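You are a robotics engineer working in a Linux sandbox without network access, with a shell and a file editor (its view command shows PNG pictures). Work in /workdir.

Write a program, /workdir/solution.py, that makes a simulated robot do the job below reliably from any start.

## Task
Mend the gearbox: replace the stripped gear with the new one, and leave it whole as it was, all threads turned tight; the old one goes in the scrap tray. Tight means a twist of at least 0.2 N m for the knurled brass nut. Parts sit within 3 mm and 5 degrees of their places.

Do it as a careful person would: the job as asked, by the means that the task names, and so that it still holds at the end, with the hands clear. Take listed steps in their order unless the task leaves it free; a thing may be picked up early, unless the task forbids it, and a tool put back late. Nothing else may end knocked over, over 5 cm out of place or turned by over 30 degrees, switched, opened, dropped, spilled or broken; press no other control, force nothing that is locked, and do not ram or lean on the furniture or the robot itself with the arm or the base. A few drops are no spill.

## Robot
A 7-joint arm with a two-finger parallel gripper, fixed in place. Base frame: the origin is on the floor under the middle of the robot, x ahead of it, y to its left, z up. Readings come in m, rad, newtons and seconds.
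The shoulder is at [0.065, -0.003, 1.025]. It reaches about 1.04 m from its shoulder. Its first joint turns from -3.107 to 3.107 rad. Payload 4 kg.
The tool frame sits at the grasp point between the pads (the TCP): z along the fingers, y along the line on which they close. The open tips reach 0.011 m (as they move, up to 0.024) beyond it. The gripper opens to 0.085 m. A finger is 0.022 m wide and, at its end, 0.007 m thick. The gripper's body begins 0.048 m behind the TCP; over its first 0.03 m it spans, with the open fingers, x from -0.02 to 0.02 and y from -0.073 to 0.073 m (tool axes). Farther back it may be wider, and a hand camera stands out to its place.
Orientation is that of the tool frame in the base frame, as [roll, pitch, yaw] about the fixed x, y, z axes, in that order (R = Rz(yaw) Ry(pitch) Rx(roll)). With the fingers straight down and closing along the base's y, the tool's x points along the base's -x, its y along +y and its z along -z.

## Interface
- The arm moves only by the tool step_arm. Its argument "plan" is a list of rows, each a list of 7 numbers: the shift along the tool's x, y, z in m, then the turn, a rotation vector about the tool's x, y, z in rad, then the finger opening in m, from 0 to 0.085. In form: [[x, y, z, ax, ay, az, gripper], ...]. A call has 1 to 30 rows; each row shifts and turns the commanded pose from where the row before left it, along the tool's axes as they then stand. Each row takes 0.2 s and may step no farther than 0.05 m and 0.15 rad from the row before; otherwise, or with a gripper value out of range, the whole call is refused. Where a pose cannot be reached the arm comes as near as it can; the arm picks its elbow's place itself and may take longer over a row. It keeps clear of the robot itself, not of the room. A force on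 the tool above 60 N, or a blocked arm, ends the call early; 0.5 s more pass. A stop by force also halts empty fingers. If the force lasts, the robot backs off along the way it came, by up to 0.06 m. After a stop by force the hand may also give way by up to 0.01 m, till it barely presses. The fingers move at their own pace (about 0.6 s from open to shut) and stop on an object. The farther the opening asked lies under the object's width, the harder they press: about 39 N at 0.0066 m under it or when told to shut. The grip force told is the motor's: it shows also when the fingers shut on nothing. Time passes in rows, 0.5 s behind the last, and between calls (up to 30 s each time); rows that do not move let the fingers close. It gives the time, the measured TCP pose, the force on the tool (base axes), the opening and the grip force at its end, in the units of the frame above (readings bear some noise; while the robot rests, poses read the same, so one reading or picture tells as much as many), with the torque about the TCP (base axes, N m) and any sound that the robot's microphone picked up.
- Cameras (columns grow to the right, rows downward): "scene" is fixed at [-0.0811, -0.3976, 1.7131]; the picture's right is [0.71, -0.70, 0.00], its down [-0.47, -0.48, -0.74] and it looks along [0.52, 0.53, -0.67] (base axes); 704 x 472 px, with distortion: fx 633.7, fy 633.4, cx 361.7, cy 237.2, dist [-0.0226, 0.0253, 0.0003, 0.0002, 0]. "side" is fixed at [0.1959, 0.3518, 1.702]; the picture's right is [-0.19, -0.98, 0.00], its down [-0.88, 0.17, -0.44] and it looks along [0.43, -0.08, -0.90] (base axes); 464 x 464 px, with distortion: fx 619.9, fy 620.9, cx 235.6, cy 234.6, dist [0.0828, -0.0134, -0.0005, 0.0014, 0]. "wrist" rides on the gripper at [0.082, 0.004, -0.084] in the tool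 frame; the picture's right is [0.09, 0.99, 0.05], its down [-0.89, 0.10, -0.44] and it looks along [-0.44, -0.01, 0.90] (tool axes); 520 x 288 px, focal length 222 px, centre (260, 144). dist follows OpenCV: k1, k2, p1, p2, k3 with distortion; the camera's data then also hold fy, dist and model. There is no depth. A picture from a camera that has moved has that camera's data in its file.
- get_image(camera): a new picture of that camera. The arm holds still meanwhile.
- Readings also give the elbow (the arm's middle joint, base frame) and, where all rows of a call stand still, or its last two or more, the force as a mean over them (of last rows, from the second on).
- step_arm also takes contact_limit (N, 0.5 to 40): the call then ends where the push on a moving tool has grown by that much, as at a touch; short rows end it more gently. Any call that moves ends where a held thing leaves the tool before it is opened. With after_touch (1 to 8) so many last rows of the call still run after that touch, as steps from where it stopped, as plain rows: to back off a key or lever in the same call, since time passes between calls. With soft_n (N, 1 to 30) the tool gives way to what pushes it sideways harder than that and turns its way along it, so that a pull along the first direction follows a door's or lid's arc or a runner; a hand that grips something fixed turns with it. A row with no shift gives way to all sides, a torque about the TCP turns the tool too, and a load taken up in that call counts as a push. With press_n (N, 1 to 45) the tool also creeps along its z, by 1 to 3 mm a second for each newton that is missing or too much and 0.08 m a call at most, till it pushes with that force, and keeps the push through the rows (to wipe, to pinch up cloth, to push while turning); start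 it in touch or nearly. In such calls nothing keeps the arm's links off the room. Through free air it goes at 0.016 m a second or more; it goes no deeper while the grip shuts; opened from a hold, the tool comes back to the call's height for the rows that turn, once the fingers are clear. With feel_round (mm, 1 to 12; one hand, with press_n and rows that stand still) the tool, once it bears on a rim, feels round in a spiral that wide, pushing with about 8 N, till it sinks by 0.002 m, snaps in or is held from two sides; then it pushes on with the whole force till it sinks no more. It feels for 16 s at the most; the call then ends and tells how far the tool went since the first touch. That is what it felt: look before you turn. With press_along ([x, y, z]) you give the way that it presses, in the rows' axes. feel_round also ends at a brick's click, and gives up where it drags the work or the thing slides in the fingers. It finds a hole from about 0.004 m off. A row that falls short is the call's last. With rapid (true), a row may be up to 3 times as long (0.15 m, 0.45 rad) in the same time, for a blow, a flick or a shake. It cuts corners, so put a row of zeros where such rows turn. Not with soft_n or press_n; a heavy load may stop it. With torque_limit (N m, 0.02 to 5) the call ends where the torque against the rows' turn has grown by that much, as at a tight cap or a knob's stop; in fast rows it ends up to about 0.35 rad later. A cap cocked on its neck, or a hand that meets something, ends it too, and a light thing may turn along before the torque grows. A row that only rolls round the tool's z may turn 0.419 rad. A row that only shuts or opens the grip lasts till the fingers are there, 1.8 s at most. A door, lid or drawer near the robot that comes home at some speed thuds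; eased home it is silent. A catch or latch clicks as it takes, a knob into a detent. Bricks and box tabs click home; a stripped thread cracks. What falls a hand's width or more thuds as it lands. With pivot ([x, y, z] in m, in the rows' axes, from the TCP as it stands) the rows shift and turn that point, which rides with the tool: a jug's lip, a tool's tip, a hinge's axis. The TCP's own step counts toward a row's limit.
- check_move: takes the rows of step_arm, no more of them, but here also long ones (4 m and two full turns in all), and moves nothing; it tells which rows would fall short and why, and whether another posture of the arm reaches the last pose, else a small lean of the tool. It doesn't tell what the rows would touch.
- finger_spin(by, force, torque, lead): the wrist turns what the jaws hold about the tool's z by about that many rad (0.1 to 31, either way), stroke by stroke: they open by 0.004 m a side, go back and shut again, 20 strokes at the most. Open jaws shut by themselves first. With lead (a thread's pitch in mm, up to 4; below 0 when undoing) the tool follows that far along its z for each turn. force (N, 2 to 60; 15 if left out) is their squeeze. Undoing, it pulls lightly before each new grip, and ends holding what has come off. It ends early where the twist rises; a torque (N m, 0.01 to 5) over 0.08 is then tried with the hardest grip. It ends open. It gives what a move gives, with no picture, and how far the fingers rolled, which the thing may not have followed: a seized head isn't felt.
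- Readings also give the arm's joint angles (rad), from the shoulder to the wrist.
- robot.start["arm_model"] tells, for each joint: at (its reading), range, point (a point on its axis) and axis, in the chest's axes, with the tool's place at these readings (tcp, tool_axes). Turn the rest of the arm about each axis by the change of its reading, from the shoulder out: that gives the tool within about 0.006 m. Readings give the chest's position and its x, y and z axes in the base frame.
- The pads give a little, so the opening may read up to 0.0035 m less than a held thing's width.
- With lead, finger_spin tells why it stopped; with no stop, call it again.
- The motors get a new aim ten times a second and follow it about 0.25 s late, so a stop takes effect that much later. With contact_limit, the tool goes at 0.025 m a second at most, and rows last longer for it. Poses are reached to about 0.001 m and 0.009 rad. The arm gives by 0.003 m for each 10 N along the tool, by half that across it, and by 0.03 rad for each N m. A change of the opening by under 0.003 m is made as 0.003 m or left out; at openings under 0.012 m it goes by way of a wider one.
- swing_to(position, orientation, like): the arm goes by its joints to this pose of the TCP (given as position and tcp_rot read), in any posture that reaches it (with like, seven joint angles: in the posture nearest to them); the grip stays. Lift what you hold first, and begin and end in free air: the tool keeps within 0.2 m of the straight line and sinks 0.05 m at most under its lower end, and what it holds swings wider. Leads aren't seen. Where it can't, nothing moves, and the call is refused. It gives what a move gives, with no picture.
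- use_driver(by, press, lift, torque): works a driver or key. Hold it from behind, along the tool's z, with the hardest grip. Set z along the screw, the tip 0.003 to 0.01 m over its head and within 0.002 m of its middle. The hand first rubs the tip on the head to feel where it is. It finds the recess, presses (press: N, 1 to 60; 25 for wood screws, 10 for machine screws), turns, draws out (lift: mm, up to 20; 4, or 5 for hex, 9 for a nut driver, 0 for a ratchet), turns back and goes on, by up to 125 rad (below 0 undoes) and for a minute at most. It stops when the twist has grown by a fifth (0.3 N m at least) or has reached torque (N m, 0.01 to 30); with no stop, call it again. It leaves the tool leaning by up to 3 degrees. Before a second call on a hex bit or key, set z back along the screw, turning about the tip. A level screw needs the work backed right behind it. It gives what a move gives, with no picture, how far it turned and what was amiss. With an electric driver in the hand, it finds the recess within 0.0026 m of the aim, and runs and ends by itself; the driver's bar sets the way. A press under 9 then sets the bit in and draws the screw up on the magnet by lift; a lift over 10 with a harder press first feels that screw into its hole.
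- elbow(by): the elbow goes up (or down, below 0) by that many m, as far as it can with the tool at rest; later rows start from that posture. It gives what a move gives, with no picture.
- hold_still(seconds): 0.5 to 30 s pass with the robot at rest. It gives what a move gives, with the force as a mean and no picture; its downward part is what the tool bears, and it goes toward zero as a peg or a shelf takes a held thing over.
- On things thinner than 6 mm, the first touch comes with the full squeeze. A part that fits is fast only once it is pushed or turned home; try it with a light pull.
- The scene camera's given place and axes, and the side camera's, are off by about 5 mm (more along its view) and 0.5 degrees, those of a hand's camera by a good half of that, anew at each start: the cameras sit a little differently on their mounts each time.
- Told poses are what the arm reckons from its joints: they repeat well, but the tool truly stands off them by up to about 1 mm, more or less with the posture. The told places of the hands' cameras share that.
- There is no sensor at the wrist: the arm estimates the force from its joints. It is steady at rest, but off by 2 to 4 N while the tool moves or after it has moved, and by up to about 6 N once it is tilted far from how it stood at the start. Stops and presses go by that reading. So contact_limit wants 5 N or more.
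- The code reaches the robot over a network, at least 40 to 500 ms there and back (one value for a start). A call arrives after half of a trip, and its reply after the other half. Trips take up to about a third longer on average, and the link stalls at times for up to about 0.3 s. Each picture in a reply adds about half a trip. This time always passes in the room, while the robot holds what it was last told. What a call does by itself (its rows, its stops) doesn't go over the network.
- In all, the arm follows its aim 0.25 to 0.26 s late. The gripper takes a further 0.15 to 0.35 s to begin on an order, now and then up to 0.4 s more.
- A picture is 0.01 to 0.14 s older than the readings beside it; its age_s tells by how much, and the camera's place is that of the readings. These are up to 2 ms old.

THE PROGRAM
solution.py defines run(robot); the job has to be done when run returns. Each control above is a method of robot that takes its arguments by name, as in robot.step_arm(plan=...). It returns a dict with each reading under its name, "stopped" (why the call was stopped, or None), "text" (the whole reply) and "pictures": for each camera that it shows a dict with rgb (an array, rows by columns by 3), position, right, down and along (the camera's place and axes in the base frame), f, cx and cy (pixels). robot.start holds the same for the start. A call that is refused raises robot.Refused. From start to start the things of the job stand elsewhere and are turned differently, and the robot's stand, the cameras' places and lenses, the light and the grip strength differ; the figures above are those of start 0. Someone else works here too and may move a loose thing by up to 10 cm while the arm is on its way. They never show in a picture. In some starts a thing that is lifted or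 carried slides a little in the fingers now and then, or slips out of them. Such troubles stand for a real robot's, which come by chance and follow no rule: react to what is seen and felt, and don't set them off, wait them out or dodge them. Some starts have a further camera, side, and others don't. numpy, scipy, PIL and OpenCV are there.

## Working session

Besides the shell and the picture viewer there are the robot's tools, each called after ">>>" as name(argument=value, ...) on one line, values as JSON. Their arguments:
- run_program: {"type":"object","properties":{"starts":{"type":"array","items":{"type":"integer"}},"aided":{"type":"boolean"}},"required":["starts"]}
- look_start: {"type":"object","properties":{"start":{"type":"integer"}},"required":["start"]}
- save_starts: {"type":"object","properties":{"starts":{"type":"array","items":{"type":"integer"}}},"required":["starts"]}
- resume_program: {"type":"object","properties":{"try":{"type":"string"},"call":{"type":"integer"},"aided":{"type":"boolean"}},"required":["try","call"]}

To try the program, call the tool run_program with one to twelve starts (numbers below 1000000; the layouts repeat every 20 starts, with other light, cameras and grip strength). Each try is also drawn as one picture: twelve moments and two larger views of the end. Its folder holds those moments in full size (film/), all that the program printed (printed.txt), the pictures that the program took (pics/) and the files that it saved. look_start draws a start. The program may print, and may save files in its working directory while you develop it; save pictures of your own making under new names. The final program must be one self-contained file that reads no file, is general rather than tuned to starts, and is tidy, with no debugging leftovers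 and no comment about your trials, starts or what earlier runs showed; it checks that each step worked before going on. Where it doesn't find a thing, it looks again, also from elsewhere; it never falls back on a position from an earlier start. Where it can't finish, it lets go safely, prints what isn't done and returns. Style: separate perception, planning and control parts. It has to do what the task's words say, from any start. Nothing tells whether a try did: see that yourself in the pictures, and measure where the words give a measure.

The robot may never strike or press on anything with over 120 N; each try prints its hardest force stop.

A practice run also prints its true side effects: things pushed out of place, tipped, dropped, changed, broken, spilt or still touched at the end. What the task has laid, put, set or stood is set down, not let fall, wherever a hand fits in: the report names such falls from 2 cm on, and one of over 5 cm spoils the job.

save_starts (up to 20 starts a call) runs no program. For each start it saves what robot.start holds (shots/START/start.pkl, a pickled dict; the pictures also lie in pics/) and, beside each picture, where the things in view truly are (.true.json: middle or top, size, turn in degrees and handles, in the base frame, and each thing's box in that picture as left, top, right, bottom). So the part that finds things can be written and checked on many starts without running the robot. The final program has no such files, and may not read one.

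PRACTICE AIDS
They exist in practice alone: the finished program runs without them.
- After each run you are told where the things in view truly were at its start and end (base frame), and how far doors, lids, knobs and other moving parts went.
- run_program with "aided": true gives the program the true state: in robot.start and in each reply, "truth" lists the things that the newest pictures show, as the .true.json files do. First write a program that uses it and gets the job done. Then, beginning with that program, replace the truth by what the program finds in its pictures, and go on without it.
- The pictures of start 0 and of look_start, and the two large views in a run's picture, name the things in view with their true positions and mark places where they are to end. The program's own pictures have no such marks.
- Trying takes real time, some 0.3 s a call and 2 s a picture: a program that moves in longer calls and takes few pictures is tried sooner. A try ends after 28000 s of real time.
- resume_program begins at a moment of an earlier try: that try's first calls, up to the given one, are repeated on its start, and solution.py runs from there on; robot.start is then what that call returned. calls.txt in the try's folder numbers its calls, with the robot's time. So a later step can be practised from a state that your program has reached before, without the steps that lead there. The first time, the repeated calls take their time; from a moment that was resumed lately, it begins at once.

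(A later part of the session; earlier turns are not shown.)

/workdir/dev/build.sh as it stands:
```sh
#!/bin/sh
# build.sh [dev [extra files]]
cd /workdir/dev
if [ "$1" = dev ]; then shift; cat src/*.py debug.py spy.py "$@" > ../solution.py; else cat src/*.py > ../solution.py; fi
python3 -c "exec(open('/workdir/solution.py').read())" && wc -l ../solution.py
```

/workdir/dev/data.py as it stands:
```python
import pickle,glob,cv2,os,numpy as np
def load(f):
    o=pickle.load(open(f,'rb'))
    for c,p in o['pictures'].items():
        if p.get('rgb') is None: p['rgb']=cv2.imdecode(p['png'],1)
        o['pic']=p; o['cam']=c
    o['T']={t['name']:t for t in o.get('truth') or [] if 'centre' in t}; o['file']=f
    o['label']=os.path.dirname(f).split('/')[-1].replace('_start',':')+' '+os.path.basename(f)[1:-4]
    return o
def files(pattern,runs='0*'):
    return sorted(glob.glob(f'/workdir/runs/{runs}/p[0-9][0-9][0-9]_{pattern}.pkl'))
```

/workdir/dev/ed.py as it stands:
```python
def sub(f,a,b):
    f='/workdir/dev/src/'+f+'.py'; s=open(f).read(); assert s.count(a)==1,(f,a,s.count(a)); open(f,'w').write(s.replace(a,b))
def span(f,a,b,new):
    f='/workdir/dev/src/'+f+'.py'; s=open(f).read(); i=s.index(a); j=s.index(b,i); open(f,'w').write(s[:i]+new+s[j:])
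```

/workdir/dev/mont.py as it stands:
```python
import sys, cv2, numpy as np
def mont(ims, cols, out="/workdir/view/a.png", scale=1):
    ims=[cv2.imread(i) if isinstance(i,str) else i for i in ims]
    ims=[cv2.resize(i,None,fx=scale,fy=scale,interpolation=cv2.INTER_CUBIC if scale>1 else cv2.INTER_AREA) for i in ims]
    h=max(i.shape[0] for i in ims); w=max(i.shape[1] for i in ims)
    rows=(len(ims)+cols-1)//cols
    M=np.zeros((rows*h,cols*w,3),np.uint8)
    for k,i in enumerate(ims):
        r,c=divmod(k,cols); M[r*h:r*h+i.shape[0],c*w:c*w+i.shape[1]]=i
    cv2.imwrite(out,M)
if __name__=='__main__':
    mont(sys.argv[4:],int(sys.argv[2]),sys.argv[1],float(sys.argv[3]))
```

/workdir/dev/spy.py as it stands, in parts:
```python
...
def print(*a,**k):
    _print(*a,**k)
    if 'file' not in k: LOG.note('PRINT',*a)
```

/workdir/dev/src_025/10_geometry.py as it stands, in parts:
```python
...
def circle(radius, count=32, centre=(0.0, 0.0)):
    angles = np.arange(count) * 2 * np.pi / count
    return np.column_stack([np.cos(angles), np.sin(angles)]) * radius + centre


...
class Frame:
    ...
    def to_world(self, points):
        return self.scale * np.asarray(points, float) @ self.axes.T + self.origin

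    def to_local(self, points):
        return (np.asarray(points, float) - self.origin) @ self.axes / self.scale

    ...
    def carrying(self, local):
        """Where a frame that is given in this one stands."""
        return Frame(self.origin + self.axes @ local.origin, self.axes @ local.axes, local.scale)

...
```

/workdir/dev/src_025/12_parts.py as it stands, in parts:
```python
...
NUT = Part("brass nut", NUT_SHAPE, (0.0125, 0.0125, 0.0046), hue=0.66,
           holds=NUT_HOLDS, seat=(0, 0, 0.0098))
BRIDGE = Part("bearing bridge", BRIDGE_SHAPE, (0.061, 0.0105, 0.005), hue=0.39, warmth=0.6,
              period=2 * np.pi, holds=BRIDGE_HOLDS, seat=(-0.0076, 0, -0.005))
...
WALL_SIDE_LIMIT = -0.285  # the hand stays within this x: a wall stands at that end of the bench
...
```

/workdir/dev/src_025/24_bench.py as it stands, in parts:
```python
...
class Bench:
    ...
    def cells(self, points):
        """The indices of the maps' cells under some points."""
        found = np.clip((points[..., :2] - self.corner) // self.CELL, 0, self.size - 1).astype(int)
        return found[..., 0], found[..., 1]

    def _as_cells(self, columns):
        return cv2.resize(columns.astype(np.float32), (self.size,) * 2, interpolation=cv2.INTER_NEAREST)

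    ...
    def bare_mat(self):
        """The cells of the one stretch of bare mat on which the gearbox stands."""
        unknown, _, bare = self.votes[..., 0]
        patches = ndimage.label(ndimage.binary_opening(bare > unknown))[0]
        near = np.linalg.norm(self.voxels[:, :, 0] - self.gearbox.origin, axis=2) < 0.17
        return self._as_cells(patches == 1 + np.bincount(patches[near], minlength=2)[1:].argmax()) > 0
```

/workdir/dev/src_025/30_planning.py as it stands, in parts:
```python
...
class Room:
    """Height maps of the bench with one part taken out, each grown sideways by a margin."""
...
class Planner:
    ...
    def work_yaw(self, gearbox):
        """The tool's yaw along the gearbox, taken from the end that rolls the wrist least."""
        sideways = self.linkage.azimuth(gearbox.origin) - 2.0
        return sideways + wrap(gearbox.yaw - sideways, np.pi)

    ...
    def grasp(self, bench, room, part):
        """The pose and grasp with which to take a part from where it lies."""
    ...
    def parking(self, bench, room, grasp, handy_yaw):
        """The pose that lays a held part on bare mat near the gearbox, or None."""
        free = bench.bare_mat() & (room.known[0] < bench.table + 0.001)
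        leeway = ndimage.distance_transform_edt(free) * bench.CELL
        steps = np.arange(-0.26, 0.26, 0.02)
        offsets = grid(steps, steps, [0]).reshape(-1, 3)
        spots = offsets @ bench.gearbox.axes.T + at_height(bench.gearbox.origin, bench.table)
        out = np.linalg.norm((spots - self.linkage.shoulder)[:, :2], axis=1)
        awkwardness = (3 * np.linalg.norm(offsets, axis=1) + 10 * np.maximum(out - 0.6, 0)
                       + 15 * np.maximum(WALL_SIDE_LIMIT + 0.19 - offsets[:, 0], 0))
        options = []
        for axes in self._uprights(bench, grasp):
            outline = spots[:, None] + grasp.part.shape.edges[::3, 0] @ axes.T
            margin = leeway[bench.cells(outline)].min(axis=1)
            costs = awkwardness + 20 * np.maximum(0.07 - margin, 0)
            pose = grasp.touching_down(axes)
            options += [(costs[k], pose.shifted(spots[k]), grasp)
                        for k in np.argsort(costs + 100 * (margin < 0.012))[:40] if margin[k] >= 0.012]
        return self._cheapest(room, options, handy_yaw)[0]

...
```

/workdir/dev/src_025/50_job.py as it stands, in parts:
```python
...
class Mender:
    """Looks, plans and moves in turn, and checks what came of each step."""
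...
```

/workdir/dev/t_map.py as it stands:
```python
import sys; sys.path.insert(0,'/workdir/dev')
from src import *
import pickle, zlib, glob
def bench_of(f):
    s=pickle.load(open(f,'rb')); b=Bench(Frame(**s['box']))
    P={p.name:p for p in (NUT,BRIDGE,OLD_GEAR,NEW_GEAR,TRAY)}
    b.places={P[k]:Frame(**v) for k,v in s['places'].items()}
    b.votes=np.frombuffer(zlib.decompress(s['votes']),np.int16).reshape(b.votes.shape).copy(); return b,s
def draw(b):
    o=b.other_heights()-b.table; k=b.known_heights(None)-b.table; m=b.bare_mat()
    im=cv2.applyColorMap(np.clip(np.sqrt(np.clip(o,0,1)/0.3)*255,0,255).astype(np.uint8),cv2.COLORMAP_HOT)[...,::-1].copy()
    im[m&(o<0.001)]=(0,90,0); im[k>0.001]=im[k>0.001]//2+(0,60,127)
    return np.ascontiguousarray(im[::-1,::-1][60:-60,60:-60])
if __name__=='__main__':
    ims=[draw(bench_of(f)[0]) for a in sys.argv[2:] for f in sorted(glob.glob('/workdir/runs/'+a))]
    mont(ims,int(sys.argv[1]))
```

```bash
cd /workdir && grep -H -B1 'left the tool' runs/*/log.txt | grep -v FORCED | cut -c1-230 | head -120; ls runs/025_start16/pics | sed -n 30,50p
```

```text
runs/012_start27/log.txt-31 269.3  height<put  [0.5423, 0.457, 0.7873] [3.138, -0.002, 1.64] F [1.2, 0.8, 1.0] M -0.02 w 0.0236 0.0  
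runs/012_start27/log.txt:32 270.1  height<put {'contact_limit': 6} [0.5422, 0.4568, 0.7858] [3.14, 0.0, 1.64] F [0.8, 0.4, 0.3] M 0.01 w 0.0148 0.1  stopped in row 1: the held thing left the tool; the commanded pose is now the mea
--
runs/012_start29/log.txt-42 PIC 15 gripbridge wrist bearing[0.585, 0.186, 0.8]y-95t0 stripped[0.585, 0.179, 0.784]y-95t0
runs/012_start29/log.txt:43 234.0  height<job  [0.5849, 0.1787, 0.8403] [3.142, -0.002, 1.485] F [-0.2, -0.8, 0.2] M 0.07 w 0.0097 0.1  stopped in row 5: the held thing left the tool; the commanded pose is now the measured one
--
runs/012_start7/log.txt-  # REL carry [ 1.4 -0.  20.2] 0 0.0248
runs/012_start7/log.txt:32 277.8  height<put  [0.5423, 0.457, 0.7863] [-3.14, 0.004, 1.643] F [1.0, -0.8, 0.2] M 0.06 w 0.0 37.9  stopped in row 3: the held thing left the tool; the commanded pose is now the measured one
--
runs/013_start6/log.txt-241 670.8  rise<travel  [0.6754, 0.2054, 0.831] [-3.142, 0.0, -1.021] F [2.3, 1.3, -14.2] M 0.15 w 0.0246 46.1 {'stops so far': '1, the hardest at 68 N'} 
runs/013_start6/log.txt:242 674.4 swing_to swing<cross  [0.6437, 0.1621, 0.8511] [3.131, -0.002, -0.156] F [-0.5, -0.4, -1.0] M 0.08 w 0.016 1.7 {'stops so far': '1, the hardest at 68 N'} the held thing left the tool; the commande
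--
runs/013_start6/log.txt-330 914.7 swing_to swing<cross  [0.6692, 0.2049, 0.8388] [-3.058, -0.084, -0.133] F [20.6, 42.4, -22.9] M 0.29 w 0.0242 45.0 {'stops so far': '2, the hardest at 87 N'} 
runs/013_start6/log.txt:331 915.6 swing_to swing<cross  [0.6426, 0.1609, 0.8471] [-3.14, 0.005, -0.157] F [-1.0, -0.1, -1.2] M -0.07 w 0.0152 0.2 {'stops so far': '2, the hardest at 87 N'} the held thing left the tool; the command
--
runs/013_start6/log.txt-362 996.0  rise<travel  [0.6753, 0.2057, 0.8311] [-3.141, -0.017, -1.024] F [1.1, 3.2, -17.3] M 0.23 w 0.0242 45.9 {'stops so far': '2, the hardest at 87 N'} 
runs/013_start6/log.txt:363 999.6 swing_to swing<cross  [0.6459, 0.154, 0.8548] [-3.14, -0.026, -0.169] F [-0.8, 0.7, -0.2] M 0.18 w 0.0148 0.1 {'stops so far': '2, the hardest at 87 N'} the held thing left the tool; the commanded
--
runs/013_start6/log.txt-394 1080.5  rise<travel  [0.6753, 0.2059, 0.8309] [3.141, -0.017, -1.025] F [4.7, 1.6, -15.6] M 0.16 w 0.0242 45.7 {'stops so far': '2, the hardest at 87 N'} 
runs/013_start6/log.txt:395 1084.0 swing_to swing<cross  [0.6423, 0.1626, 0.8499] [3.12, -0.009, -0.154] F [-2.5, 0.0, -0.7] M 0.1 w 0.0148 0.1 {'stops so far': '2, the hardest at 87 N'} the held thing left the tool; the commanded
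--
runs/013_start6/log.txt-424 1161.5  rise<travel  [0.675, 0.2062, 0.8311] [-3.138, -0.018, -1.019] F [2.7, 3.2, -15.3] M 0.08 w 0.0242 45.4 {'stops so far': '2, the hardest at 87 N'} 
runs/013_start6/log.txt:425 1165.1 swing_to swing<cross  [0.6449, 0.1606, 0.8518] [3.131, -0.027, -0.159] F [-1.5, 0.6, -0.7] M 0.06 w 0.0156 0.3 {'stops so far': '2, the hardest at 87 N'} the held thing left the tool; the command
--
runs/013_start9/log.txt-222 531.0  rise<travel  [0.5831, 0.1769, 0.8404] [-3.047, -0.031, -0.492] F [5.2, 4.2, -20.4] M 0.01 w 0.0248 39.3 {'stops so far': '1, the hardest at 64 N'} 
runs/013_start9/log.txt:223 532.8 swing_to swing<cross  [0.5766, 0.1519, 0.857] [-3.061, -0.073, -0.218] F [0.5, -1.6, -1.0] M 0.17 w 0.0149 0.0 {'stops so far': '1, the hardest at 64 N'} the held thing left the tool; the commande
--
runs/013_start9/log.txt-280 642.0  rise<travel  [0.5783, 0.1763, 0.843] [-3.044, -0.071, -0.014] F [-3.8, -0.5, -8.8] M 0.13 w 0.0248 39.0 {'stops so far': '3, the hardest at 64 N'} 
runs/013_start9/log.txt:281 644.0 swing_to swing<cross  [0.5705, 0.1477, 0.8513] [-3.086, -0.098, 0.265] F [-0.3, -0.6, -0.1] M 0.12 w 0.0149 0.0 {'stops so far': '3, the hardest at 64 N'} the held thing left the tool; the command
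--
runs/013_start9/log.txt-312 718.0  rise<travel  [0.5836, 0.1768, 0.8388] [-3.056, 0.003, -0.454] F [7.4, 4.5, -22.0] M -0.05 w 0.0248 43.3 {'stops so far': '4, the hardest at 64 N'} 
runs/013_start9/log.txt:313 720.0 swing_to swing<cross  [0.5719, 0.1453, 0.8544] [-3.072, -0.038, -0.087] F [0.9, -0.3, -0.4] M 0.02 w 0.0159 0.6 {'stops so far': '4, the hardest at 64 N'} the held thing left the tool; the command
--
runs/013_start9/log.txt-369 827.4  rise<travel  [0.5832, 0.1767, 0.8383] [-3.039, -0.065, -0.14] F [8.6, 4.2, -28.4] M 0.09 w 0.0248 43.6 {'stops so far': '6, the hardest at 68 N'} 
runs/013_start9/log.txt:370 829.4 swing_to swing<cross  [0.575, 0.1472, 0.8557] [-3.082, -0.103, 0.145] F [0.6, -0.3, 0.0] M 0.23 w 0.0132 0.0 {'stops so far': '6, the hardest at 68 N'} the held thing left the tool; the commanded 
--
runs/013_start9/log.txt-403 906.4  rise<travel  [0.582, 0.1769, 0.8383] [-3.051, -0.061, -0.176] F [9.1, 4.7, -27.4] M 0.23 w 0.0248 43.8 {'stops so far': '8, the hardest at 68 N'} 
runs/013_start9/log.txt:404 908.3 swing_to swing<cross  [0.5761, 0.1509, 0.8583] [-3.081, -0.093, 0.089] F [0.7, 0.3, 1.1] M 0.13 w 0.0157 0.0 {'stops so far': '8, the hardest at 68 N'} the held thing left the tool; the commanded 
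--
runs/013_start9/log.txt-437 985.4  rise<travel  [0.5833, 0.1766, 0.8392] [-3.051, -0.077, -0.042] F [10.2, 6.1, -24.7] M 0.1 w 0.0251 43.7 {'stops so far': '10, the hardest at 68 N'} 
runs/013_start9/log.txt:438 987.4 swing_to swing<cross  [0.5733, 0.1459, 0.8522] [-3.093, -0.094, 0.22] F [1.0, -1.5, 0.0] M -0.06 w 0.0165 1.0 {'stops so far': '10, the hardest at 68 N'} the held thing left the tool; the commande
--
runs/015_start1/log.txt-  # shift_in_hand bearing bridge  -0.0006 0.0s
runs/015_start1/log.txt:85 385.3  feel_to<lift_free {'contact_limit': 25} [0.6356, 0.2706, 0.8429] [3.142, 0.0, 1.519] F [-1.3, 1.0, -1.5] M -0.24 w 0.0124 0.1  stopped in row 11: the held thing left the tool; the commanded pose i
--
runs/015_start27/log.txt-  # shift_in_hand bearing bridge  -0.0005 0.0s
runs/015_start27/log.txt:80 382.9  feel_to<lift_free {'contact_limit': 25} [0.5411, 0.3249, 0.8523] [3.14, 0.002, 1.642] F [1.1, 1.1, -1.7] M -0.27 w 0.0108 0.2  stopped in row 10: the held thing left the tool; the commanded pose 
--
runs/015_start5/log.txt-  # seating  [688.1 129.2 811.9 y87 t180] 0.0s
runs/015_start5/log.txt:172 439.2  rise<travel  [0.5881, 0.1612, 0.8432] [3.14, 0.002, 1.52] F [1.5, -1.5, -0.2] M 0.05 w 0.0112 0.1  stopped in row 3: the held thing left the tool; the commanded pose is now the measured one
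--
runs/015_start7/log.txt-55 325.9 swing_to swing<cross  [0.4614, 0.4288, 0.8556] [3.14, 0.0, 0.839] F [1.8, 0.3, -1.5] M 0.07 w 0.0248 47.0  
runs/015_start7/log.txt:56 328.9 swing_to swing<cross  [0.4424, 0.4553, 0.8554] [3.14, 0.004, 1.595] F [2.0, -1.5, -0.4] M 0.06 w 0.0156 2.0 {'heard': 'thud'} the held thing left the tool; the commanded pose is now the measured on
--
runs/015_start7/log.txt-77 360.3  rise<travel  [0.5414, 0.3248, 0.8536] [-3.141, -0.004, 1.644] F [0.4, 0.1, -2.8] M -0.11 w 0.0212 39.6  
runs/015_start7/log.txt:78 362.0  cross<travel  [0.4212, 0.3372, 0.8538] [3.138, -0.004, 1.644] F [0.7, -1.0, -1.9] M -0.04 w 0.012 0.2  stopped in row 4: the held thing left the tool; the commanded pose is now the measured one
--
runs/015_start9/log.txt-54 261.9 swing_to swing<cross  [0.5845, 0.1053, 0.8526] [-3.141, 0.005, -0.928] F [-0.5, 0.6, -0.7] M 0.21 w 0.0251 43.7  
runs/015_start9/log.txt:55 265.1 swing_to swing<cross  [0.5849, 0.0702, 0.853] [-3.14, 0.002, -0.145] F [1.6, -0.3, -0.9] M 0.01 w 0.0159 0.1 {'heard': 'thud'} the held thing left the tool; the commanded pose is now the measured o
--
runs/015_start9/log.txt-  # parking  [504.4 8.4 768.1 y85 t161] 0.1s
runs/015_start9/log.txt:276 570.4  cross<travel  [0.4934, 0.0331, 0.7876] [3.088, -0.161, 1.508] F [-0.3, -1.0, 0.1] M 0.03 w 0.0157 0.1  stopped in row 5: the held thing left the tool; the commanded pose is now the measured one
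--
runs/020_start65/log.txt-89 333.5  cross<travel  [0.5902, 0.1662, 0.8426] [3.142, -0.002, 1.515] F [0.5, 2.1, -2.2] M 0.02 w 0.0209 0.1   
runs/020_start65/log.txt:90 334.2 swing_to swing<cross  [0.5903, 0.1662, 0.8431] [3.142, -0.002, 1.515] F [0.5, 2.2, -2.0] M 0.02 w 0.0115 0.1 {'heard': 'thud'} the held thing left the tool; the commanded pose is now the measured 
--
runs/022_start64/log.txt-104 373.8  rise<travel  [0.6456, 0.3347, 0.8412] [-3.138, -0.002, 1.62] F [0.9, -0.1, 0.1] M -0.11 w 0.0205 38.1   
runs/022_start64/log.txt:105 375.2  cross<travel  [0.5698, 0.2434, 0.8415] [-3.141, -0.004, 1.621] F [1.3, 1.0, -0.1] M 0.03 w 0.0116 0.0  stopped in row 4: the held thing left the tool; the commanded pose is now the measured one 
--
runs/022_start88/log.txt-101 344.0  rise<travel  [0.6747, 0.2167, 0.8535] [-3.141, 0.0, 1.531] F [-2.3, 2.0, -0.5] M -0.19 w 0.0208 39.4   
runs/022_start88/log.txt:102 345.5  cross<travel  [0.5777, 0.2942, 0.8532] [3.138, 0.0, 1.532] F [-2.0, 2.4, -0.1] M 0.07 w 0.0115 0.0  stopped in row 4: the held thing left the tool; the commanded pose is now the measured one 
--
runs/023_start65/log.txt-  # seating  [688.1 128.2 813.0 y87 t180] 0.0s
runs/023_start65/log.txt:318 622.2  rise<travel  [0.5692, 0.1674, 0.8443] [3.142, 0.0, 1.52] F [1.2, 0.9, -1.1] M 0.01 w 0.0115 0.1  stopped in row 3: the held thing left the tool; the commanded pose is now the measured one 
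--
runs/023_start83/log.txt-357 811.7 swing_to swing<cross  [0.594, 0.2073, 0.843] [3.14, -1.06, -0.43] F [1.0, -0.6, -1.5] M -0.09 w 0.0241 47.9   
runs/023_start83/log.txt:358 813.4  travel<park  [0.594, 0.2069, 0.7776] [3.138, -1.061, -0.43] F [0.6, -0.5, 0.1] M 0.01 w 0.0133 0.0  stopped in row 4: the held thing left the tool; the commanded pose is now the measured one 
--
runs/024_start121/log.txt-205 545.4  rise<travel  [0.5192, 0.3479, 0.8454] [-3.141, -0.004, 1.518] F [0.4, 1.4, 0.1] M -0.08 w 0.022 34.3   
runs/024_start121/log.txt:206 546.8  cross<travel  [0.5945, 0.2975, 0.8468] [-3.14, -0.005, 1.518] F [-0.2, 1.3, 1.2] M 0.03 w 0.0123 0.1 {'heard': 'thud'} stopped in row 4: the held thing left the tool; the commanded pose is now 
--
runs/024_start129/log.txt-  # seating  [584.5 178.3 807.3 y80 t180] 0.0s
runs/024_start129/log.txt:207 443.4  rise<travel  [0.4698, 0.0107, 0.8601] [-3.141, 0.004, 1.473] F [-0.8, -0.1, -0.3] M -0.07 w 0.01 0.0  stopped in row 4: the held thing left the tool; the commanded pose is now the measured one 
--
runs/024_start129/log.txt-  # seating  [585.4 186.9 819.9 y85 t180] 0.0s
runs/024_start129/log.txt:286 540.6  rise<travel  [0.4846, 0.1871, 0.8475] [3.14, 0.0, 1.48] F [-1.6, 0.0, -2.0] M -0.32 w 0.012 0.0  stopped in row 4: the held thing left the tool; the commanded pose is now the measured one 
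--
runs/024_start129/log.txt-422 730.1  rise<travel  [0.4902, 0.0275, 0.853] [3.141, 0.0, 1.487] F [-0.9, -0.6, -2.0] M -0.18 w 0.0244 50.6   
runs/024_start129/log.txt:423 731.6  cross<travel  [0.5571, 0.1347, 0.8541] [-3.14, 0.003, 1.416] F [-0.2, -1.5, 0.5] M -0.21 w 0.0133 0.1 {'heard': 'thud'} stopped in row 5: the held thing left the tool; the commanded pose is now
--
runs/026_start10/log.txt-  # parking  [418.7 104.3 756.9 y117 t180] 0.1s
runs/026_start10/log.txt:77 290.1  cross<travel  [0.44, 0.1373, 0.84] [3.136, -0.004, 1.984] F [1.0, -2.6, 1.3] M 0.0 w 0.0056 0.0  stopped in row 5: the held thing left the tool; the commanded pose is now the measured one ('q', [
--
runs/026_start10/log.txt-  # seating  [527.6 265.9 806.2 y87 t180] 0.0s
runs/026_start10/log.txt:196 460.0  rise<travel  [0.4328, 0.3644, 0.8373] [3.142, 0.002, 1.517] F [1.3, -1.7, 1.6] M -0.01 w 0.0109 0.0  stopped in row 3: the held thing left the tool; the commanded pose is now the measured one 
057_wrist.png
063_wrist.json
063_wrist.png
066_wrist.json
066_wrist.png
070_wrist.json
070_wrist.png
073_wrist.json
073_wrist.png
098_wrist.json
098_wrist.png
102_wrist.json
102_wrist.png
105_wrist.json
105_wrist.png
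109_wrist.json
109_wrist.png
112_wrist.json
112_wrist.png
115_wrist.json
115_wrist.png
```

```bash
cd /workdir && cat > dev/drops.py <<'E'
import glob,re,pickle,numpy as np,os
names={'brass nut':'knurled brass nut','new gear':'new gear','stripped gear':'stripped gear','bearing bridge':'bearing bridge'}
out=[]
for d in sorted(glob.glob('runs/0*')):
    if not os.path.exists(d+'/log.txt') or int(d[5:8])<15: continue
    L=open(d+'/log.txt').read().split('\n')
    pics=None
    for i,l in enumerate(L):
        m=re.search(r'Trying again: the (.*) is not between',l)
        if not m: continue
        j=i
        while not re.match(r'\d+ [\d.]+ ',L[j]): j-=1
        k=int(L[j].split()[0]); pos=eval(re.search(r'\[[-\d., ]+\]',L[j]).group(0))
        if 'close_on' in L[j]: continue
        forced=any('FORCED' in x for x in L[i-4:i])
        if pics is None:
            pics=[pickle.load(open(p,'rb')) for p in sorted(glob.glob(d+'/p*.pkl'))]
            st=pickle.load(open(d+'/start.pkl','rb'))
            g=[t for t in st['truth'] if t['name']=='stripped gear'][0]['centre']
        end=None
        for p in pics:
            if p['call']>k:
                t=[t for t in p.get('truth') or [] if t['name']==names[m.group(1)] and 'centre' in t]
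                if t: end=t[0]; break
        rel=(np.array(pos)-g).round(3)
        out.append((m.group(1),d[5:],'F' if forced else 'real',rel.tolist(),None if end is None else ((np.array(end['centre'])-pos)[:2].round(3).tolist(),round(float(np.hypot(*(np.array(end['centre'])-pos)[:2])),3),end['tilt'])))
for o in sorted(out):
    if o[0]!='bearing bridge': print(*o)
E
python3 dev/drops.py; grep -h '# parking' runs/02[46]*/log.txt | head -0
```

```text
brass nut 015_start7 real [-0.1, 0.138, 0.068] ([0.002, -0.001], 0.002, 0)
brass nut 015_start9 real [-0.0, -0.109, 0.069] ([0.03, -0.012], 0.032, 180)
brass nut 020_start49 F [0.003, -0.144, 0.069] ([0.047, 0.021], 0.052, 180)
brass nut 020_start63 F [-0.059, -0.169, 0.068] ([0.006, 0.0], 0.006, 0)
brass nut 020_start63 F [-0.025, -0.076, 0.069] ([0.007, -0.047], 0.047, 180)
brass nut 020_start65 F [-0.017, -0.033, 0.069] ([-0.043, 0.228], 0.232, 90)
brass nut 020_start66 F [-0.038, 0.02, 0.07] ([-0.049, 0.002], 0.049, 180)
brass nut 020_start67 F [-0.092, -0.128, 0.032] ([-0.006, -0.003], 0.007, 40)
brass nut 020_start68 F [-0.061, -0.077, 0.067] ([-0.035, 0.023], 0.042, 180)
brass nut 022_start64 F [-0.091, 0.014, 0.068] ([-0.001, 0.0], 0.001, 0)
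brass nut 022_start80 F [0.001, -0.0, 0.071] ([-0.001, 0.0], 0.001, 0)
brass nut 022_start80 F [0.005, -0.021, 0.076] ([0.108, 0.043], 0.116, 180)
brass nut 022_start84 F [-0.039, 0.006, 0.072] ([-0.125, 0.026], 0.128, 180)
brass nut 022_start86 F [-0.066, -0.094, 0.069] ([0.047, 0.002], 0.047, 171)
brass nut 022_start87 F [-0.062, -0.086, 0.072] ([0.018, -0.005], 0.019, 0)
brass nut 022_start89 F [-0.011, -0.116, 0.069] ([0.078, -0.009], 0.078, 180)
brass nut 023_start100 F [0.001, -0.004, 0.076] ([0.106, 0.04], 0.113, 40)
brass nut 023_start104 F [-0.006, 0.002, 0.078] None
brass nut 023_start81 F [-0.106, -0.136, 0.054] ([0.04, 0.014], 0.043, 180)
brass nut 023_start81 F [-0.013, -0.021, 0.072] ([-0.135, 0.003], 0.135, 180)
brass nut 023_start86 F [-0.002, -0.002, 0.071] ([0.002, 0.002], 0.002, 0)
brass nut 023_start87 F [-0.063, -0.088, 0.071] ([0.024, -0.002], 0.024, 180)
brass nut 024_start129 real [-0.028, -0.044, 0.07] ([-0.073, -0.026], 0.077, 180)
brass nut 026_start10 real [-0.088, -0.121, 0.068] ([-0.023, 0.007], 0.024, 180)
new gear 020_start22 F [-0.018, -0.059, 0.077] None
new gear 020_start60 F [-0.039, -0.102, 0.078] ([0.109, -0.068], 0.128, 24)
new gear 020_start64 F [-0.013, -0.047, 0.075] ([-0.086, -0.032], 0.092, 144)
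new gear 020_start66 F [-0.032, -0.049, 0.078] ([-0.109, 0.035], 0.114, 144)
new gear 020_start66 F [-0.006, -0.01, 0.079] ([-0.07, -0.028], 0.075, 13)
new gear 022_start89 F [-0.0, 0.001, 0.079] ([0.0, -0.001], 0.001, 0)
new gear 023_start109 F [-0.157, -0.053, 0.004] ([-0.0, 0.0], 0.001, 0)
new gear 023_start109 F [-0.048, -0.053, 0.077] ([-0.108, 0.0], 0.108, 0)
new gear 023_start82 F [-0.026, -0.087, 0.077] ([-0.007, -0.145], 0.145, 0)
new gear 023_start88 F [-0.073, -0.254, 0.004] ([-0.003, -0.003], 0.004, 0)
new gear 023_start88 F [-0.024, -0.078, 0.076] ([0.011, -0.048], 0.049, 0)
new gear 024_start129 real [-0.115, -0.168, 0.076] ([0.012, -0.002], 0.012, 0)
stripped gear 020_start49 F [0.073, -0.143, 0.076] ([-0.015, 0.039], 0.042, 180)
stripped gear 020_start61 F [-0.0, -0.006, 0.076] ([-0.009, -0.013], 0.015, 90)
stripped gear 020_start64 F [0.003, -0.031, 0.075] ([0.098, 0.007], 0.098, 0)
stripped gear 020_start69 F [0.128, -0.243, 0.063] ([-0.001, 0.0], 0.001, 0)
stripped gear 022_start61 F [-0.007, -0.095, 0.077] ([0.029, -0.109], 0.112, 0)
stripped gear 022_start61 F [0.021, -0.206, 0.018] ([0.008, 0.018], 0.019, 0)
stripped gear 022_start61 F [0.029, -0.189, 0.004] ([0.0, 0.001], 0.001, 0)
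stripped gear 022_start64 F [0.0, -0.004, 0.075] ([0.027, -0.036], 0.045, 114)
stripped gear 022_start84 F [0.012, -0.166, 0.047] ([0.003, -0.003], 0.004, 0)
stripped gear 022_start87 F [0.001, -0.002, 0.076] ([-0.001, 0.002], 0.002, 0)
stripped gear 022_start89 F [0.128, -0.248, 0.062] ([-0.001, 0.001], 0.001, 0)
stripped gear 023_start100 F [-0.042, -0.032, 0.076] ([-0.105, 0.035], 0.11, 144)
stripped gear 023_start65 F [0.001, -0.003, 0.075] ([-0.002, 0.003], 0.003, 0)
stripped gear 023_start82 F [0.027, -0.03, 0.075] ([0.045, -0.027], 0.053, 180)
stripped gear 023_start87 F [0.009, -0.045, 0.076] None
```

```bash
cd /workdir && cat dev/spy.py; cat dev/t_seat.py | head -30; ls dev; ls runs/026_start16 | grep -v '^p0' 
```

```text
def _d(f):
    if f is None: return None
    if isinstance(f,list): return _d(f[0]) if f and isinstance(f[0],tuple) else [_d(v) for v in f]
    if isinstance(f,tuple): return tuple(_d(v) for v in f)
    if isinstance(f,Frame): return '[%.1f %.1f %.1f y%.0f t%.0f]'%(*(f.origin*1e3),np.degrees(f.yaw),np.degrees(f.tilt))
    if isinstance(f,Grasp): return 'G'+_d(f.place)
    if isinstance(f,(float,np.floating)): return round(float(f),4)
    if isinstance(f,np.ndarray): return np.round(f*1e3,1).tolist()
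    return f
def _spy(owner,name):
    get,put=(owner.__getitem__,owner.__setitem__) if isinstance(owner,dict) else (lambda n:getattr(owner,n),lambda n,v:setattr(owner,n,v))
    f=get(name)
    def spy(*a,**k):
        t=_time.process_time(); r=f(*a,**k)
        LOG.note({'matches':'best_match'}.get(name,name),*[v.name for v in a if isinstance(v,Part)],k or ({'tumbled':a[-1]} if name=='matches' else ''),_d(r),'%.1fs'%(_time.process_time()-t)); return r
    put(name,spy)
for _n in('matches','worth_a_look','on_stud','tracked','shift_in_hand','find_gearbox'): _spy(globals(),_n)
for _n in('grasp','parking','scrapping','seating'): _spy(Planner,_n)
_spy(Arm,'start_thread')
_bring=Mender.bring
def _save(m,name):
    b=m.bench; _pickle.dump(dict(mount=m.camera.mount,bal=m.camera.balance,box=vars(b.gearbox),places={p.name:vars(f) for p,f in b.places.items()},votes=__import__('zlib').compress(b.votes.tobytes(),1),call=LOG.k),open(name,'wb'))
def bring(self,part,*a,**k):
    LOG.note('=== BRING',part.name,a[0].__name__); _save(self,'state%03d.pkl'%LOG.k); _bring(self,part,*a,**k)
Mender.bring=bring
_print=print
def print(*a,**k):
    _print(*a,**k)
    if 'file' not in k: LOG.note('PRINT',*a)
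import sys; sys.path.insert(0,'/workdir/dev')
from t_map import *
import re
ims=[]
for run in sorted(glob.glob('/workdir/runs/'+sys.argv[1])):
    b,st=bench_of(sorted(glob.glob(run+'/state*.pkl'))[0]); L=open(run+'/log.txt').read().split('\n'); pics=[]; out=[]
    for i,l in enumerate(L):
        if ' PIC ' in l and 'look_at' in l: pics.append(int(l.split()[2]))
        m=re.match(r'  # on_stud (.*?)  (.*)',l)
        if m:
            part={p.name:p for p in NAMES}[m.group(1)]; V=[wrist(load(glob.glob(run+'/p%03d_*'%k)[0]),st) for k in pics]
            seat=seat_of(part,b.gearbox); rises = np.arange(0.004, STUD_TIP - part.seat[2] + 0.012, 0.001)[:, None] * UP
            P=refined(part,V,best_shift(part.shape,V,seat,rises)[1]); S=refined(part,V,seat,free=False)
            out.append('%s seat %.2f d%.1f up %.2f z%.1f t%.0f'%(part.name[:4],rating(part,V,S),1e3*apart(S.origin,seat.origin),rating(part,V,P),P.within(seat).origin[2]*1e3,np.degrees(P.tilt)))
            if part is NEW_GEAR and rating(part,V,S)<0.45: ims+=[overlay(v,[(part.shape,S)],size=250,label=run[-7:]) for v in V]
        if l.startswith('  #'): pics=[]
    print(run[-7:],' | '.join(out))
if ims: mont(ims,6)
aided.py
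arm0.py
build.sh
cal.pkl
data.py
debug.py
drops.py
ed.py
lg.sh
lib0.py
mont.py
pz.py
show.py
solution_025.py
spy.py
src
src.py
src_015
src_020
src_023
src_025
t1.py
t_all.py
t_box.py
t_cal.py
t_col.py
t_dims.py
t_empty.py
t_find.py
t_find2.py
t_first.py
t_map.py
t_mask.py
t_one.py
t_plan.py
t_rect.py
t_seat.py
t_teeth.py
t_tray.py
t_tumble.py
t_wall.py
t_zoom.py
x_drift.py
x_drop.py
x_peek.py
x_unroll.py
calls.txt
film
film.png
log.txt
pics
printed.txt
solution.py
start.pkl
state061.pkl
state089.pkl
state113.pkl
state150.pkl
state187.pkl
state217.pkl
state256.pkl
```

```bash
cd /workdir && cat dev/t_map.py dev/src.py; cat dev/t_plan.py | head -30
```

```text
import sys; sys.path.insert(0,'/workdir/dev')
from src import *
import pickle, zlib, glob
def bench_of(f):
    s=pickle.load(open(f,'rb')); b=Bench(Frame(**s['box']))
    P={p.name:p for p in (NUT,BRIDGE,OLD_GEAR,NEW_GEAR,TRAY)}
    b.places={P[k]:Frame(**v) for k,v in s['places'].items()}
    b.votes=np.frombuffer(zlib.decompress(s['votes']),np.int16).reshape(b.votes.shape).copy(); return b,s
def draw(b):
    o=b.other_heights()-b.table; k=b.known_heights(None)-b.table; m=b.bare_mat()
    im=cv2.applyColorMap(np.clip(np.sqrt(np.clip(o,0,1)/0.3)*255,0,255).astype(np.uint8),cv2.COLORMAP_HOT)[...,::-1].copy()
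    im[m&(o<0.001)]=(0,90,0); im[k>0.001]=im[k>0.001]//2+(0,60,127)
    return np.ascontiguousarray(im[::-1,::-1][60:-60,60:-60])
if __name__=='__main__':
    ims=[draw(bench_of(f)[0]) for a in sys.argv[2:] for f in sorted(glob.glob('/workdir/runs/'+a))]
    mont(ims,int(sys.argv[1]))
import glob,sys,os
if os.path.exists("/workdir/view/a.png"): os.remove("/workdir/view/a.png")
sys.path.insert(0,'/workdir/dev')
for _f in sorted(glob.glob('/workdir/dev/src/*.py')): exec(compile(open(_f).read(),_f,'exec'))
from data import load,files
from mont import mont
np.set_printoptions(precision=2,suppress=True,linewidth=220)
def overlay(pic,items,scale=3,pad=25,label='',gamma=0.7,size=None):
    px=np.vstack([pic.outline(s,f)[1] for s,f in items])
    c=(px.min(0)+px.max(0))/2; h=(px.max(0)-px.min(0))/2+pad
    if size: scale=size/(2*h.max()); h=np.array([h.max()]*2)
    M=np.array([[scale,0,-(c[0]-h[0])*scale],[0,scale,-(c[1]-h[1])*scale]])
    im=cv2.warpAffine(pic.rgb,M,(int(2*h[0]*scale),int(2*h[1]*scale)),flags=cv2.INTER_CUBIC)
    im=(255*(np.clip(im,0,255)/255)**gamma).astype(np.uint8)[...,::-1].copy()
    for p in px[pic.shows(px)]: cv2.circle(im,tuple(np.round((p-c+h)*scale*16).astype(int)),12,(0,255,0),-1,cv2.LINE_AA,4)
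    cv2.putText(im,label,(3,12),0,0.4,(0,255,255),1)
    return im
import pickle,time,types
def cal(): return pickle.load(open('/workdir/dev/cal.pkl','rb'))
def tool_of(r): return Frame(np.array(r['position']),Rotation.from_euler('xyz',r['tcp_rot']).as_matrix())
def wrist(o,c=dict(mount=np.zeros(6),bal=1)):
    p=Picture(o['pic'],c['mount'],c['bal']); t=tool_of(o['reading'])
    for b in finger_blocks(o['reading']['gripper_width']): p.hide(t.to_world(b.reshape(-1,3)))
    return p
NAMES={NUT:'knurled brass nut',BRIDGE:'bearing bridge',OLD_GEAR:'stripped gear',NEW_GEAR:'new gear',TRAY:'scrap tray'}
def best_match(*a,**k): return matches(*a,**k)[0]
from src import *
for r in('012_start9','012_start6','012_start5','012_start7'):
    c=cal()[r]; st=pickle.load(open(f'../runs/{r}/start.pkl','rb')); rob=types.SimpleNamespace(start=st)
    m=Mender(rob); b=Bench(Frame(c['S'],turn(c['Y']*UP),c['s'])); ps=[wrist(load(f),c) for f in files('survey',r)+files('cal',r)]
    for part in(TRAY,NEW_GEAR): b.places[part]=locate(part,ps[1:2],b.gearbox.origin,.45,b)
    t=time.time()
    for p in ps: b.note(p)
    print(r,'note %.2f'%((time.time()-t)/7)); o=load(files('cal',r)[4])['reading']; print(' IK',m.linkage.posture(tool_of(o)),np.array(o['joint angles']))
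    def show(n,p): print('  ',n,'%.2fs'%(time.time()-t),None if p is None else ((p.origin-at_height(c['S'],b.table))*1e3).round(1),p and np.degrees(np.hstack(m.linkage.yaw_and_lean(p))).round())
    for part in(NUT,BRIDGE,OLD_GEAR,NEW_GEAR):
        t=time.time(); room=Room(b,part); pose,g=m.planner.grasp(b,room,part); show('grasp '+part.name,pose); t=time.time()
        p=(m.planner.scrapping if part is OLD_GEAR else m.planner.parking)(b,room,g); show('  put',p); b.places[part]=p.carrying(g.place)
    show('seat',m.planner.seating(b,room,g))
```

```bash
cd /workdir/dev && python3 - <<'E'
from ed import *
sub('30_planning','''                       + 15 * np.maximum(WALL_SIDE_LIMIT + 0.19 - offsets[:, 0], 0))
''','''                       + 15 * np.maximum(WALL_SIDE_LIMIT + 0.19 - offsets[:, 0], 0))
        if grasp.part is not BRIDGE:  # what can roll is kept well back from the bench's front edge
            frontward = offsets[:, 1] * np.sign(bench.gearbox.to_local(self.linkage.shoulder)[1])
            edge = frontward[free[bench.cells(spots)]].max(initial=0)
            awkwardness += EDGE_W * np.maximum(frontward + 0.16 - edge, 0)
''')
E
cat > t_park.py <<'E'
import sys; sys.path.insert(0,'/workdir/dev')
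import src
from t_map import *
ims=[]
for run in sorted(sum((glob.glob('/workdir/runs/'+a) for a in sys.argv[1:]),[])):
    b,st=bench_of(sorted(glob.glob(run+'/state*.pkl'))[0]); m=Mender(types.SimpleNamespace(start=pickle.load(open(run+'/start.pkl','rb')))); m.linkage.gearbox=b.gearbox
    im=draw(b); out=[]; keep=dict(b.places)
    for w,col in((0,(255,255,255)),(6,(255,0,255))):
        src.EDGE_W=w; b.places=dict(keep)
        for part in(NUT,BRIDGE):
            room=Room(b,part); pose,g=m.planner.grasp(b,room,part); p=m.planner.parking(b,room,g,m.planner.work_yaw(b.gearbox)); pl=b.places[part]=p.carrying(g.place)
            out.append(b.gearbox.to_local(p.origin)[:2])
            for i,j in zip(*b.cells(pl.to_world(part.shape.edges[:,0]))): cv2.circle(im,(int(599-j-60),int(599-i-60)),1,col,-1)
    print(run[-7:],*out); ims.append(im[70:-70,50:-50].copy())
mont(ims,4)
E
python3 t_park.py '024_start12*' '026*'
```

```text
tart120 [0.18 0.04] [-0.1 -0.1] [0.18 0.04] [-0.1 -0.1]
tart121 [ 0.14 -0.1 ] [-0.04 -0.1 ] [ 0.14 -0.1 ] [-0.04 -0.1 ]
tart122 [-0.04 -0.12] [ 0.06 -0.12] [0.22 0.02] [-0.   -0.12]
tart123 [ 0.18 -0.08] [-0.1 -0.1] [ 0.18 -0.08] [-0.1 -0.1]
tart124 [-0.02 -0.1 ] [ 0.1 -0.1] [-0.02 -0.1 ] [ 0.1 -0.1]
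tart125 [ 0.19 -0.08] [-0.04 -0.1 ] [ 0.21 -0.06] [-0.04 -0.1 ]
tart126 [ 0.14 -0.1 ] [-0.08 -0.12] [ 0.14 -0.1 ] [-0.08 -0.12]
tart127 [ 0.12 -0.1 ] [-0.  -0.1] [0.12 0.12] [-0.  -0.1]
tart128 [ 0.14 -0.1 ] [-0.04 -0.1 ] [ 0.14 -0.1 ] [-0.04 -0.1 ]
tart129 [ 0.18 -0.02] [-0.06 -0.1 ] [0.18 0.02] [-0.06 -0.1 ]
start10 [ 0.17 -0.1 ] [-0.1 -0.1] [0.06 0.13] [ 0.17 -0.1 ]
start16 [-0.02 -0.12] [ 0.18 -0.02] [ 0.2 -0. ] [-0.02 -0.12]
start17 [-0.1 -0.1] [-0.14 -0.02] [-0.1 -0.1] [-0.14 -0.02]
```

View /workdir/view/a.png

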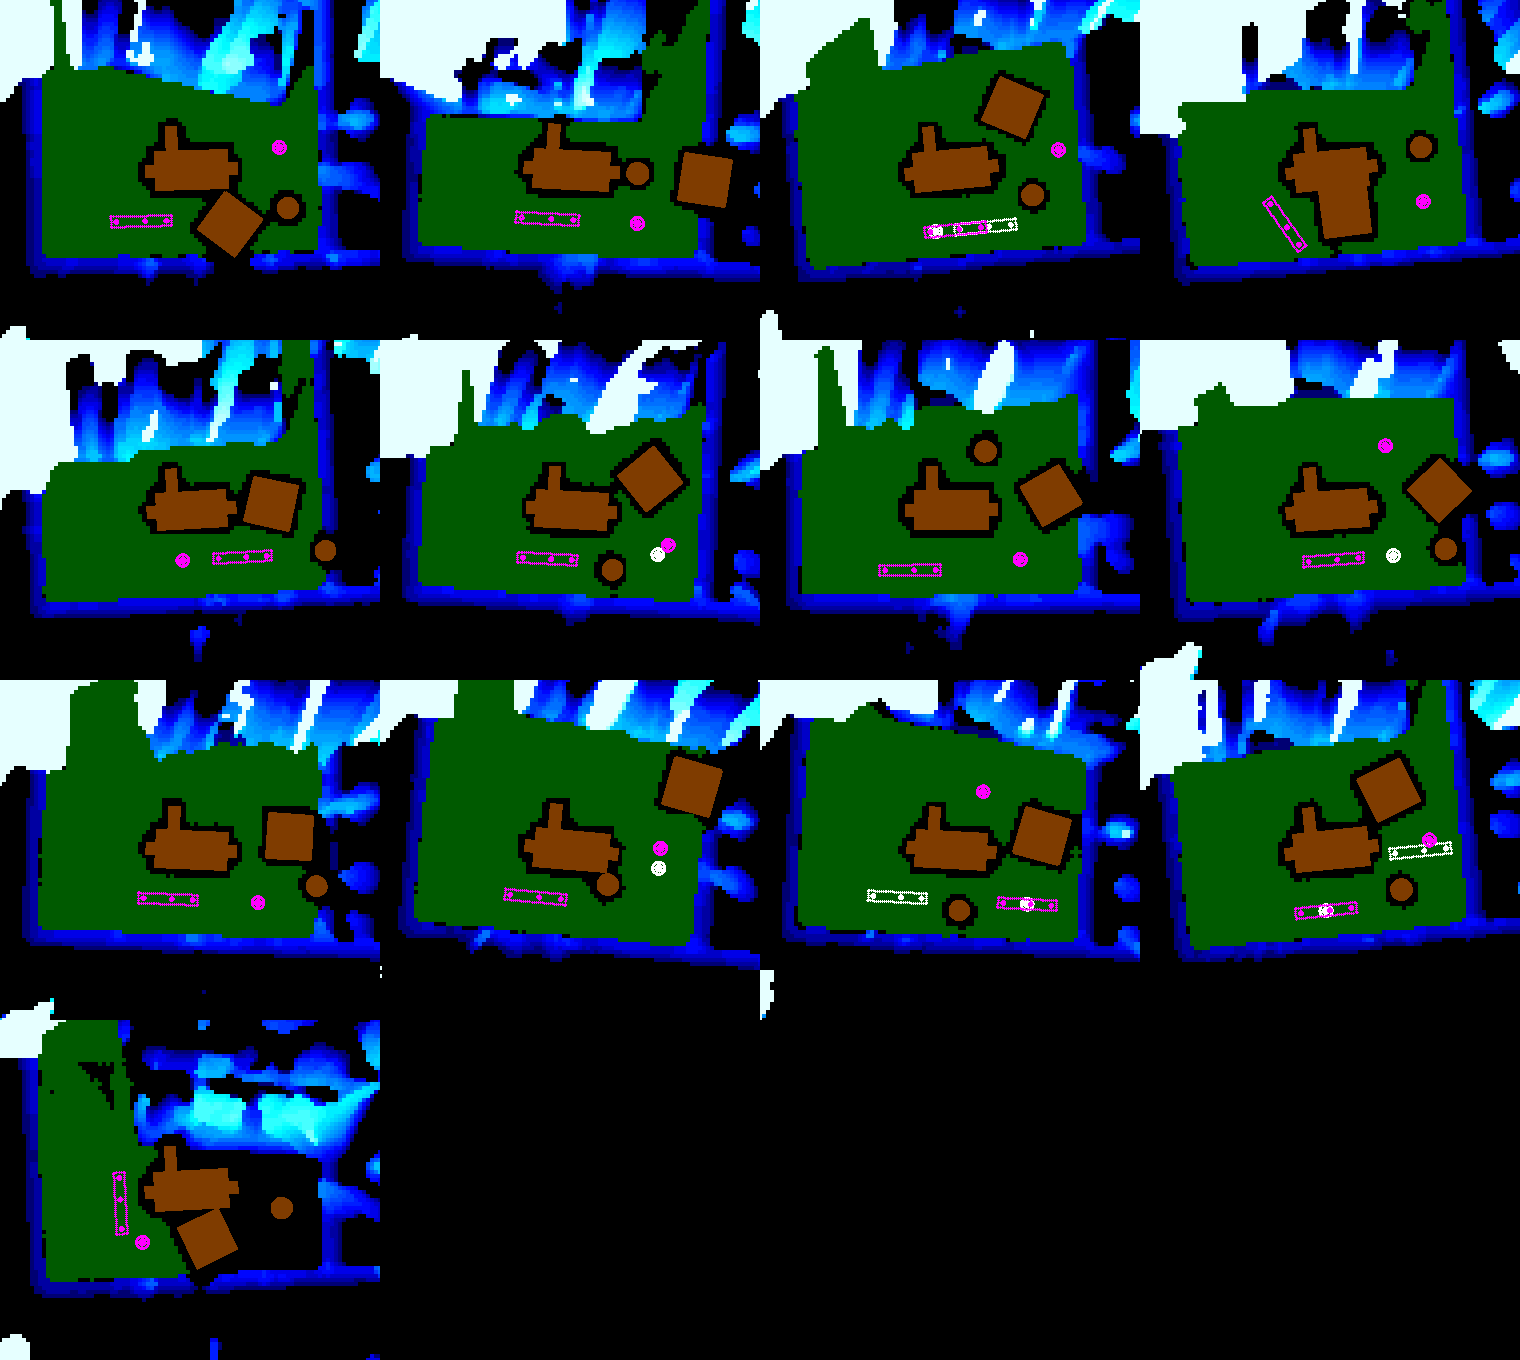

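```bash
cd /workdir/dev && cp src_025/30_planning.py src/30_planning.py && cat > t_patch.py <<'E'
import sys; sys.path.insert(0,'/workdir/dev')
from t_map import *
for run in sorted(sum((glob.glob('/workdir/runs/'+a) for a in sys.argv[1:]),[])):
    out=[]
    fs=sorted(glob.glob(run+'/state*.pkl'))
    for f in fs[:2]+fs[-2:-1]:
        b,st=bench_of(f)
        unknown, _, bare = b.votes[..., 0]
        patches = ndimage.label(ndimage.binary_opening(bare > unknown))[0]
        near = np.linalg.norm(b.voxels[:, :, 0] - b.gearbox.origin, axis=2) < 0.17
        out.append(sorted(np.bincount(patches[near], minlength=4)[1:].tolist())[::-1][:3])
    print(run[-12:],*out)
E
python3 t_patch.py '02[2346]*'
```

```text
/022_start61 [634, 0, 0] [653, 0, 0] [755, 0, 0]
/022_start64 [767, 0, 0] [801, 0, 0] [843, 1, 0]
/022_start80 [719, 0, 0] [775, 0, 0] [790, 0, 0]
/022_start81
/022_start82 [770, 0, 0] [815, 0, 0] [840, 0, 0]
/022_start83 [702, 0, 0] [720, 0, 0] [702, 0, 0]
/022_start84 [761, 0, 0] [805, 2, 0] [847, 2, 1]
/022_start85 [779, 0, 0] [791, 0, 0] [866, 0, 0]
/022_start86 [804, 0, 0] [822, 0, 0] [902, 0, 0]
/022_start87 [862, 0, 0] [890, 0, 0] [890, 0, 0]
/022_start88 [869, 0, 0] [888, 0, 0] [869, 0, 0]
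/022_start89 [815, 0, 0] [828, 0, 0] [917, 0, 0]
023_start100 [717, 0, 0] [764, 0, 0] [764, 0, 0]
023_start104 [771, 0, 0]
023_start109 [800, 0, 0] [814, 0, 0] [914, 0, 0]
/023_start22 [761, 0, 0] [809, 0, 0] [869, 0, 0]
/023_start65 [765, 0, 0] [785, 0, 0] [905, 0, 0]
/023_start81 [643, 0, 0] [672, 0, 0] [769, 0, 0]
/023_start82 [770, 0, 0] [807, 0, 0] [889, 0, 0]
/023_start83 [707, 0, 0] [721, 0, 0] [789, 0, 0]
/023_start85 [783, 0, 0] [794, 0, 0] [905, 0, 0]
/023_start86 [805, 0, 0] [823, 0, 0] [926, 0, 0]
/023_start87 [861, 0, 0] [909, 0, 0] [909, 0, 0]
/023_start88 [872, 0, 0] [891, 0, 0] [954, 0, 0]
024_start120 [712, 0, 0] [724, 0, 0] [784, 0, 0]
024_start121 [642, 0, 0] [659, 0, 0] [771, 0, 0]
024_start122 [791, 0, 0] [823, 0, 0] [879, 0, 0]
024_start123 [702, 0, 0] [713, 0, 0] [782, 0, 0]
024_start124 [764, 0, 0] [792, 0, 0] [831, 0, 0]
024_start125 [775, 0, 0] [787, 0, 0] [888, 0, 0]
024_start126 [784, 0, 0] [805, 0, 0] [913, 0, 0]
024_start127 [886, 0, 0] [914, 0, 0] [954, 0, 0]
024_start128 [874, 0, 0] [892, 0, 0] [937, 0, 0]
024_start129 [811, 0, 0] [824, 0, 0] [924, 0, 0]
024_start143 [687, 0, 0] [691, 0, 0] [770, 0, 0]
024_start146 [793, 0, 0] [815, 0, 0] [916, 0, 0]
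/026_start10 [798, 0, 0] [848, 0, 0] [956, 0, 0]
/026_start16 [744, 0, 0] [783, 0, 0] [849, 0, 0]
/026_start17 [268, 155, 24] [310, 155, 5] [320, 213, 0]
```

```bash
cd /workdir/dev && python3 - <<'E'
from ed import *
sub('24_bench','"""The cells of the one stretch of bare mat on which the gearbox stands."""','"""The cells of the wide stretches of bare mat that adjoin the gearbox."""')
sub('24_bench','''        return self._as_cells(patches == 1 + np.bincount(patches[near], minlength=2)[1:].argmax()) > 0
''','''        sizes = np.bincount(patches[near], minlength=2)[1:]
        return self._as_cells(np.isin(patches, 1 + np.flatnonzero(sizes > 0.3 * sizes.max()))) > 0
''')
E
python3 t_park.py 026_start17; cd ..; dev/build.sh dev
```

```text
start17 [-0.1 -0.1] [ 0.14 -0.1 ] [-0.1 -0.1] [ 0.14 -0.1 ]
1910 ../solution.py
```

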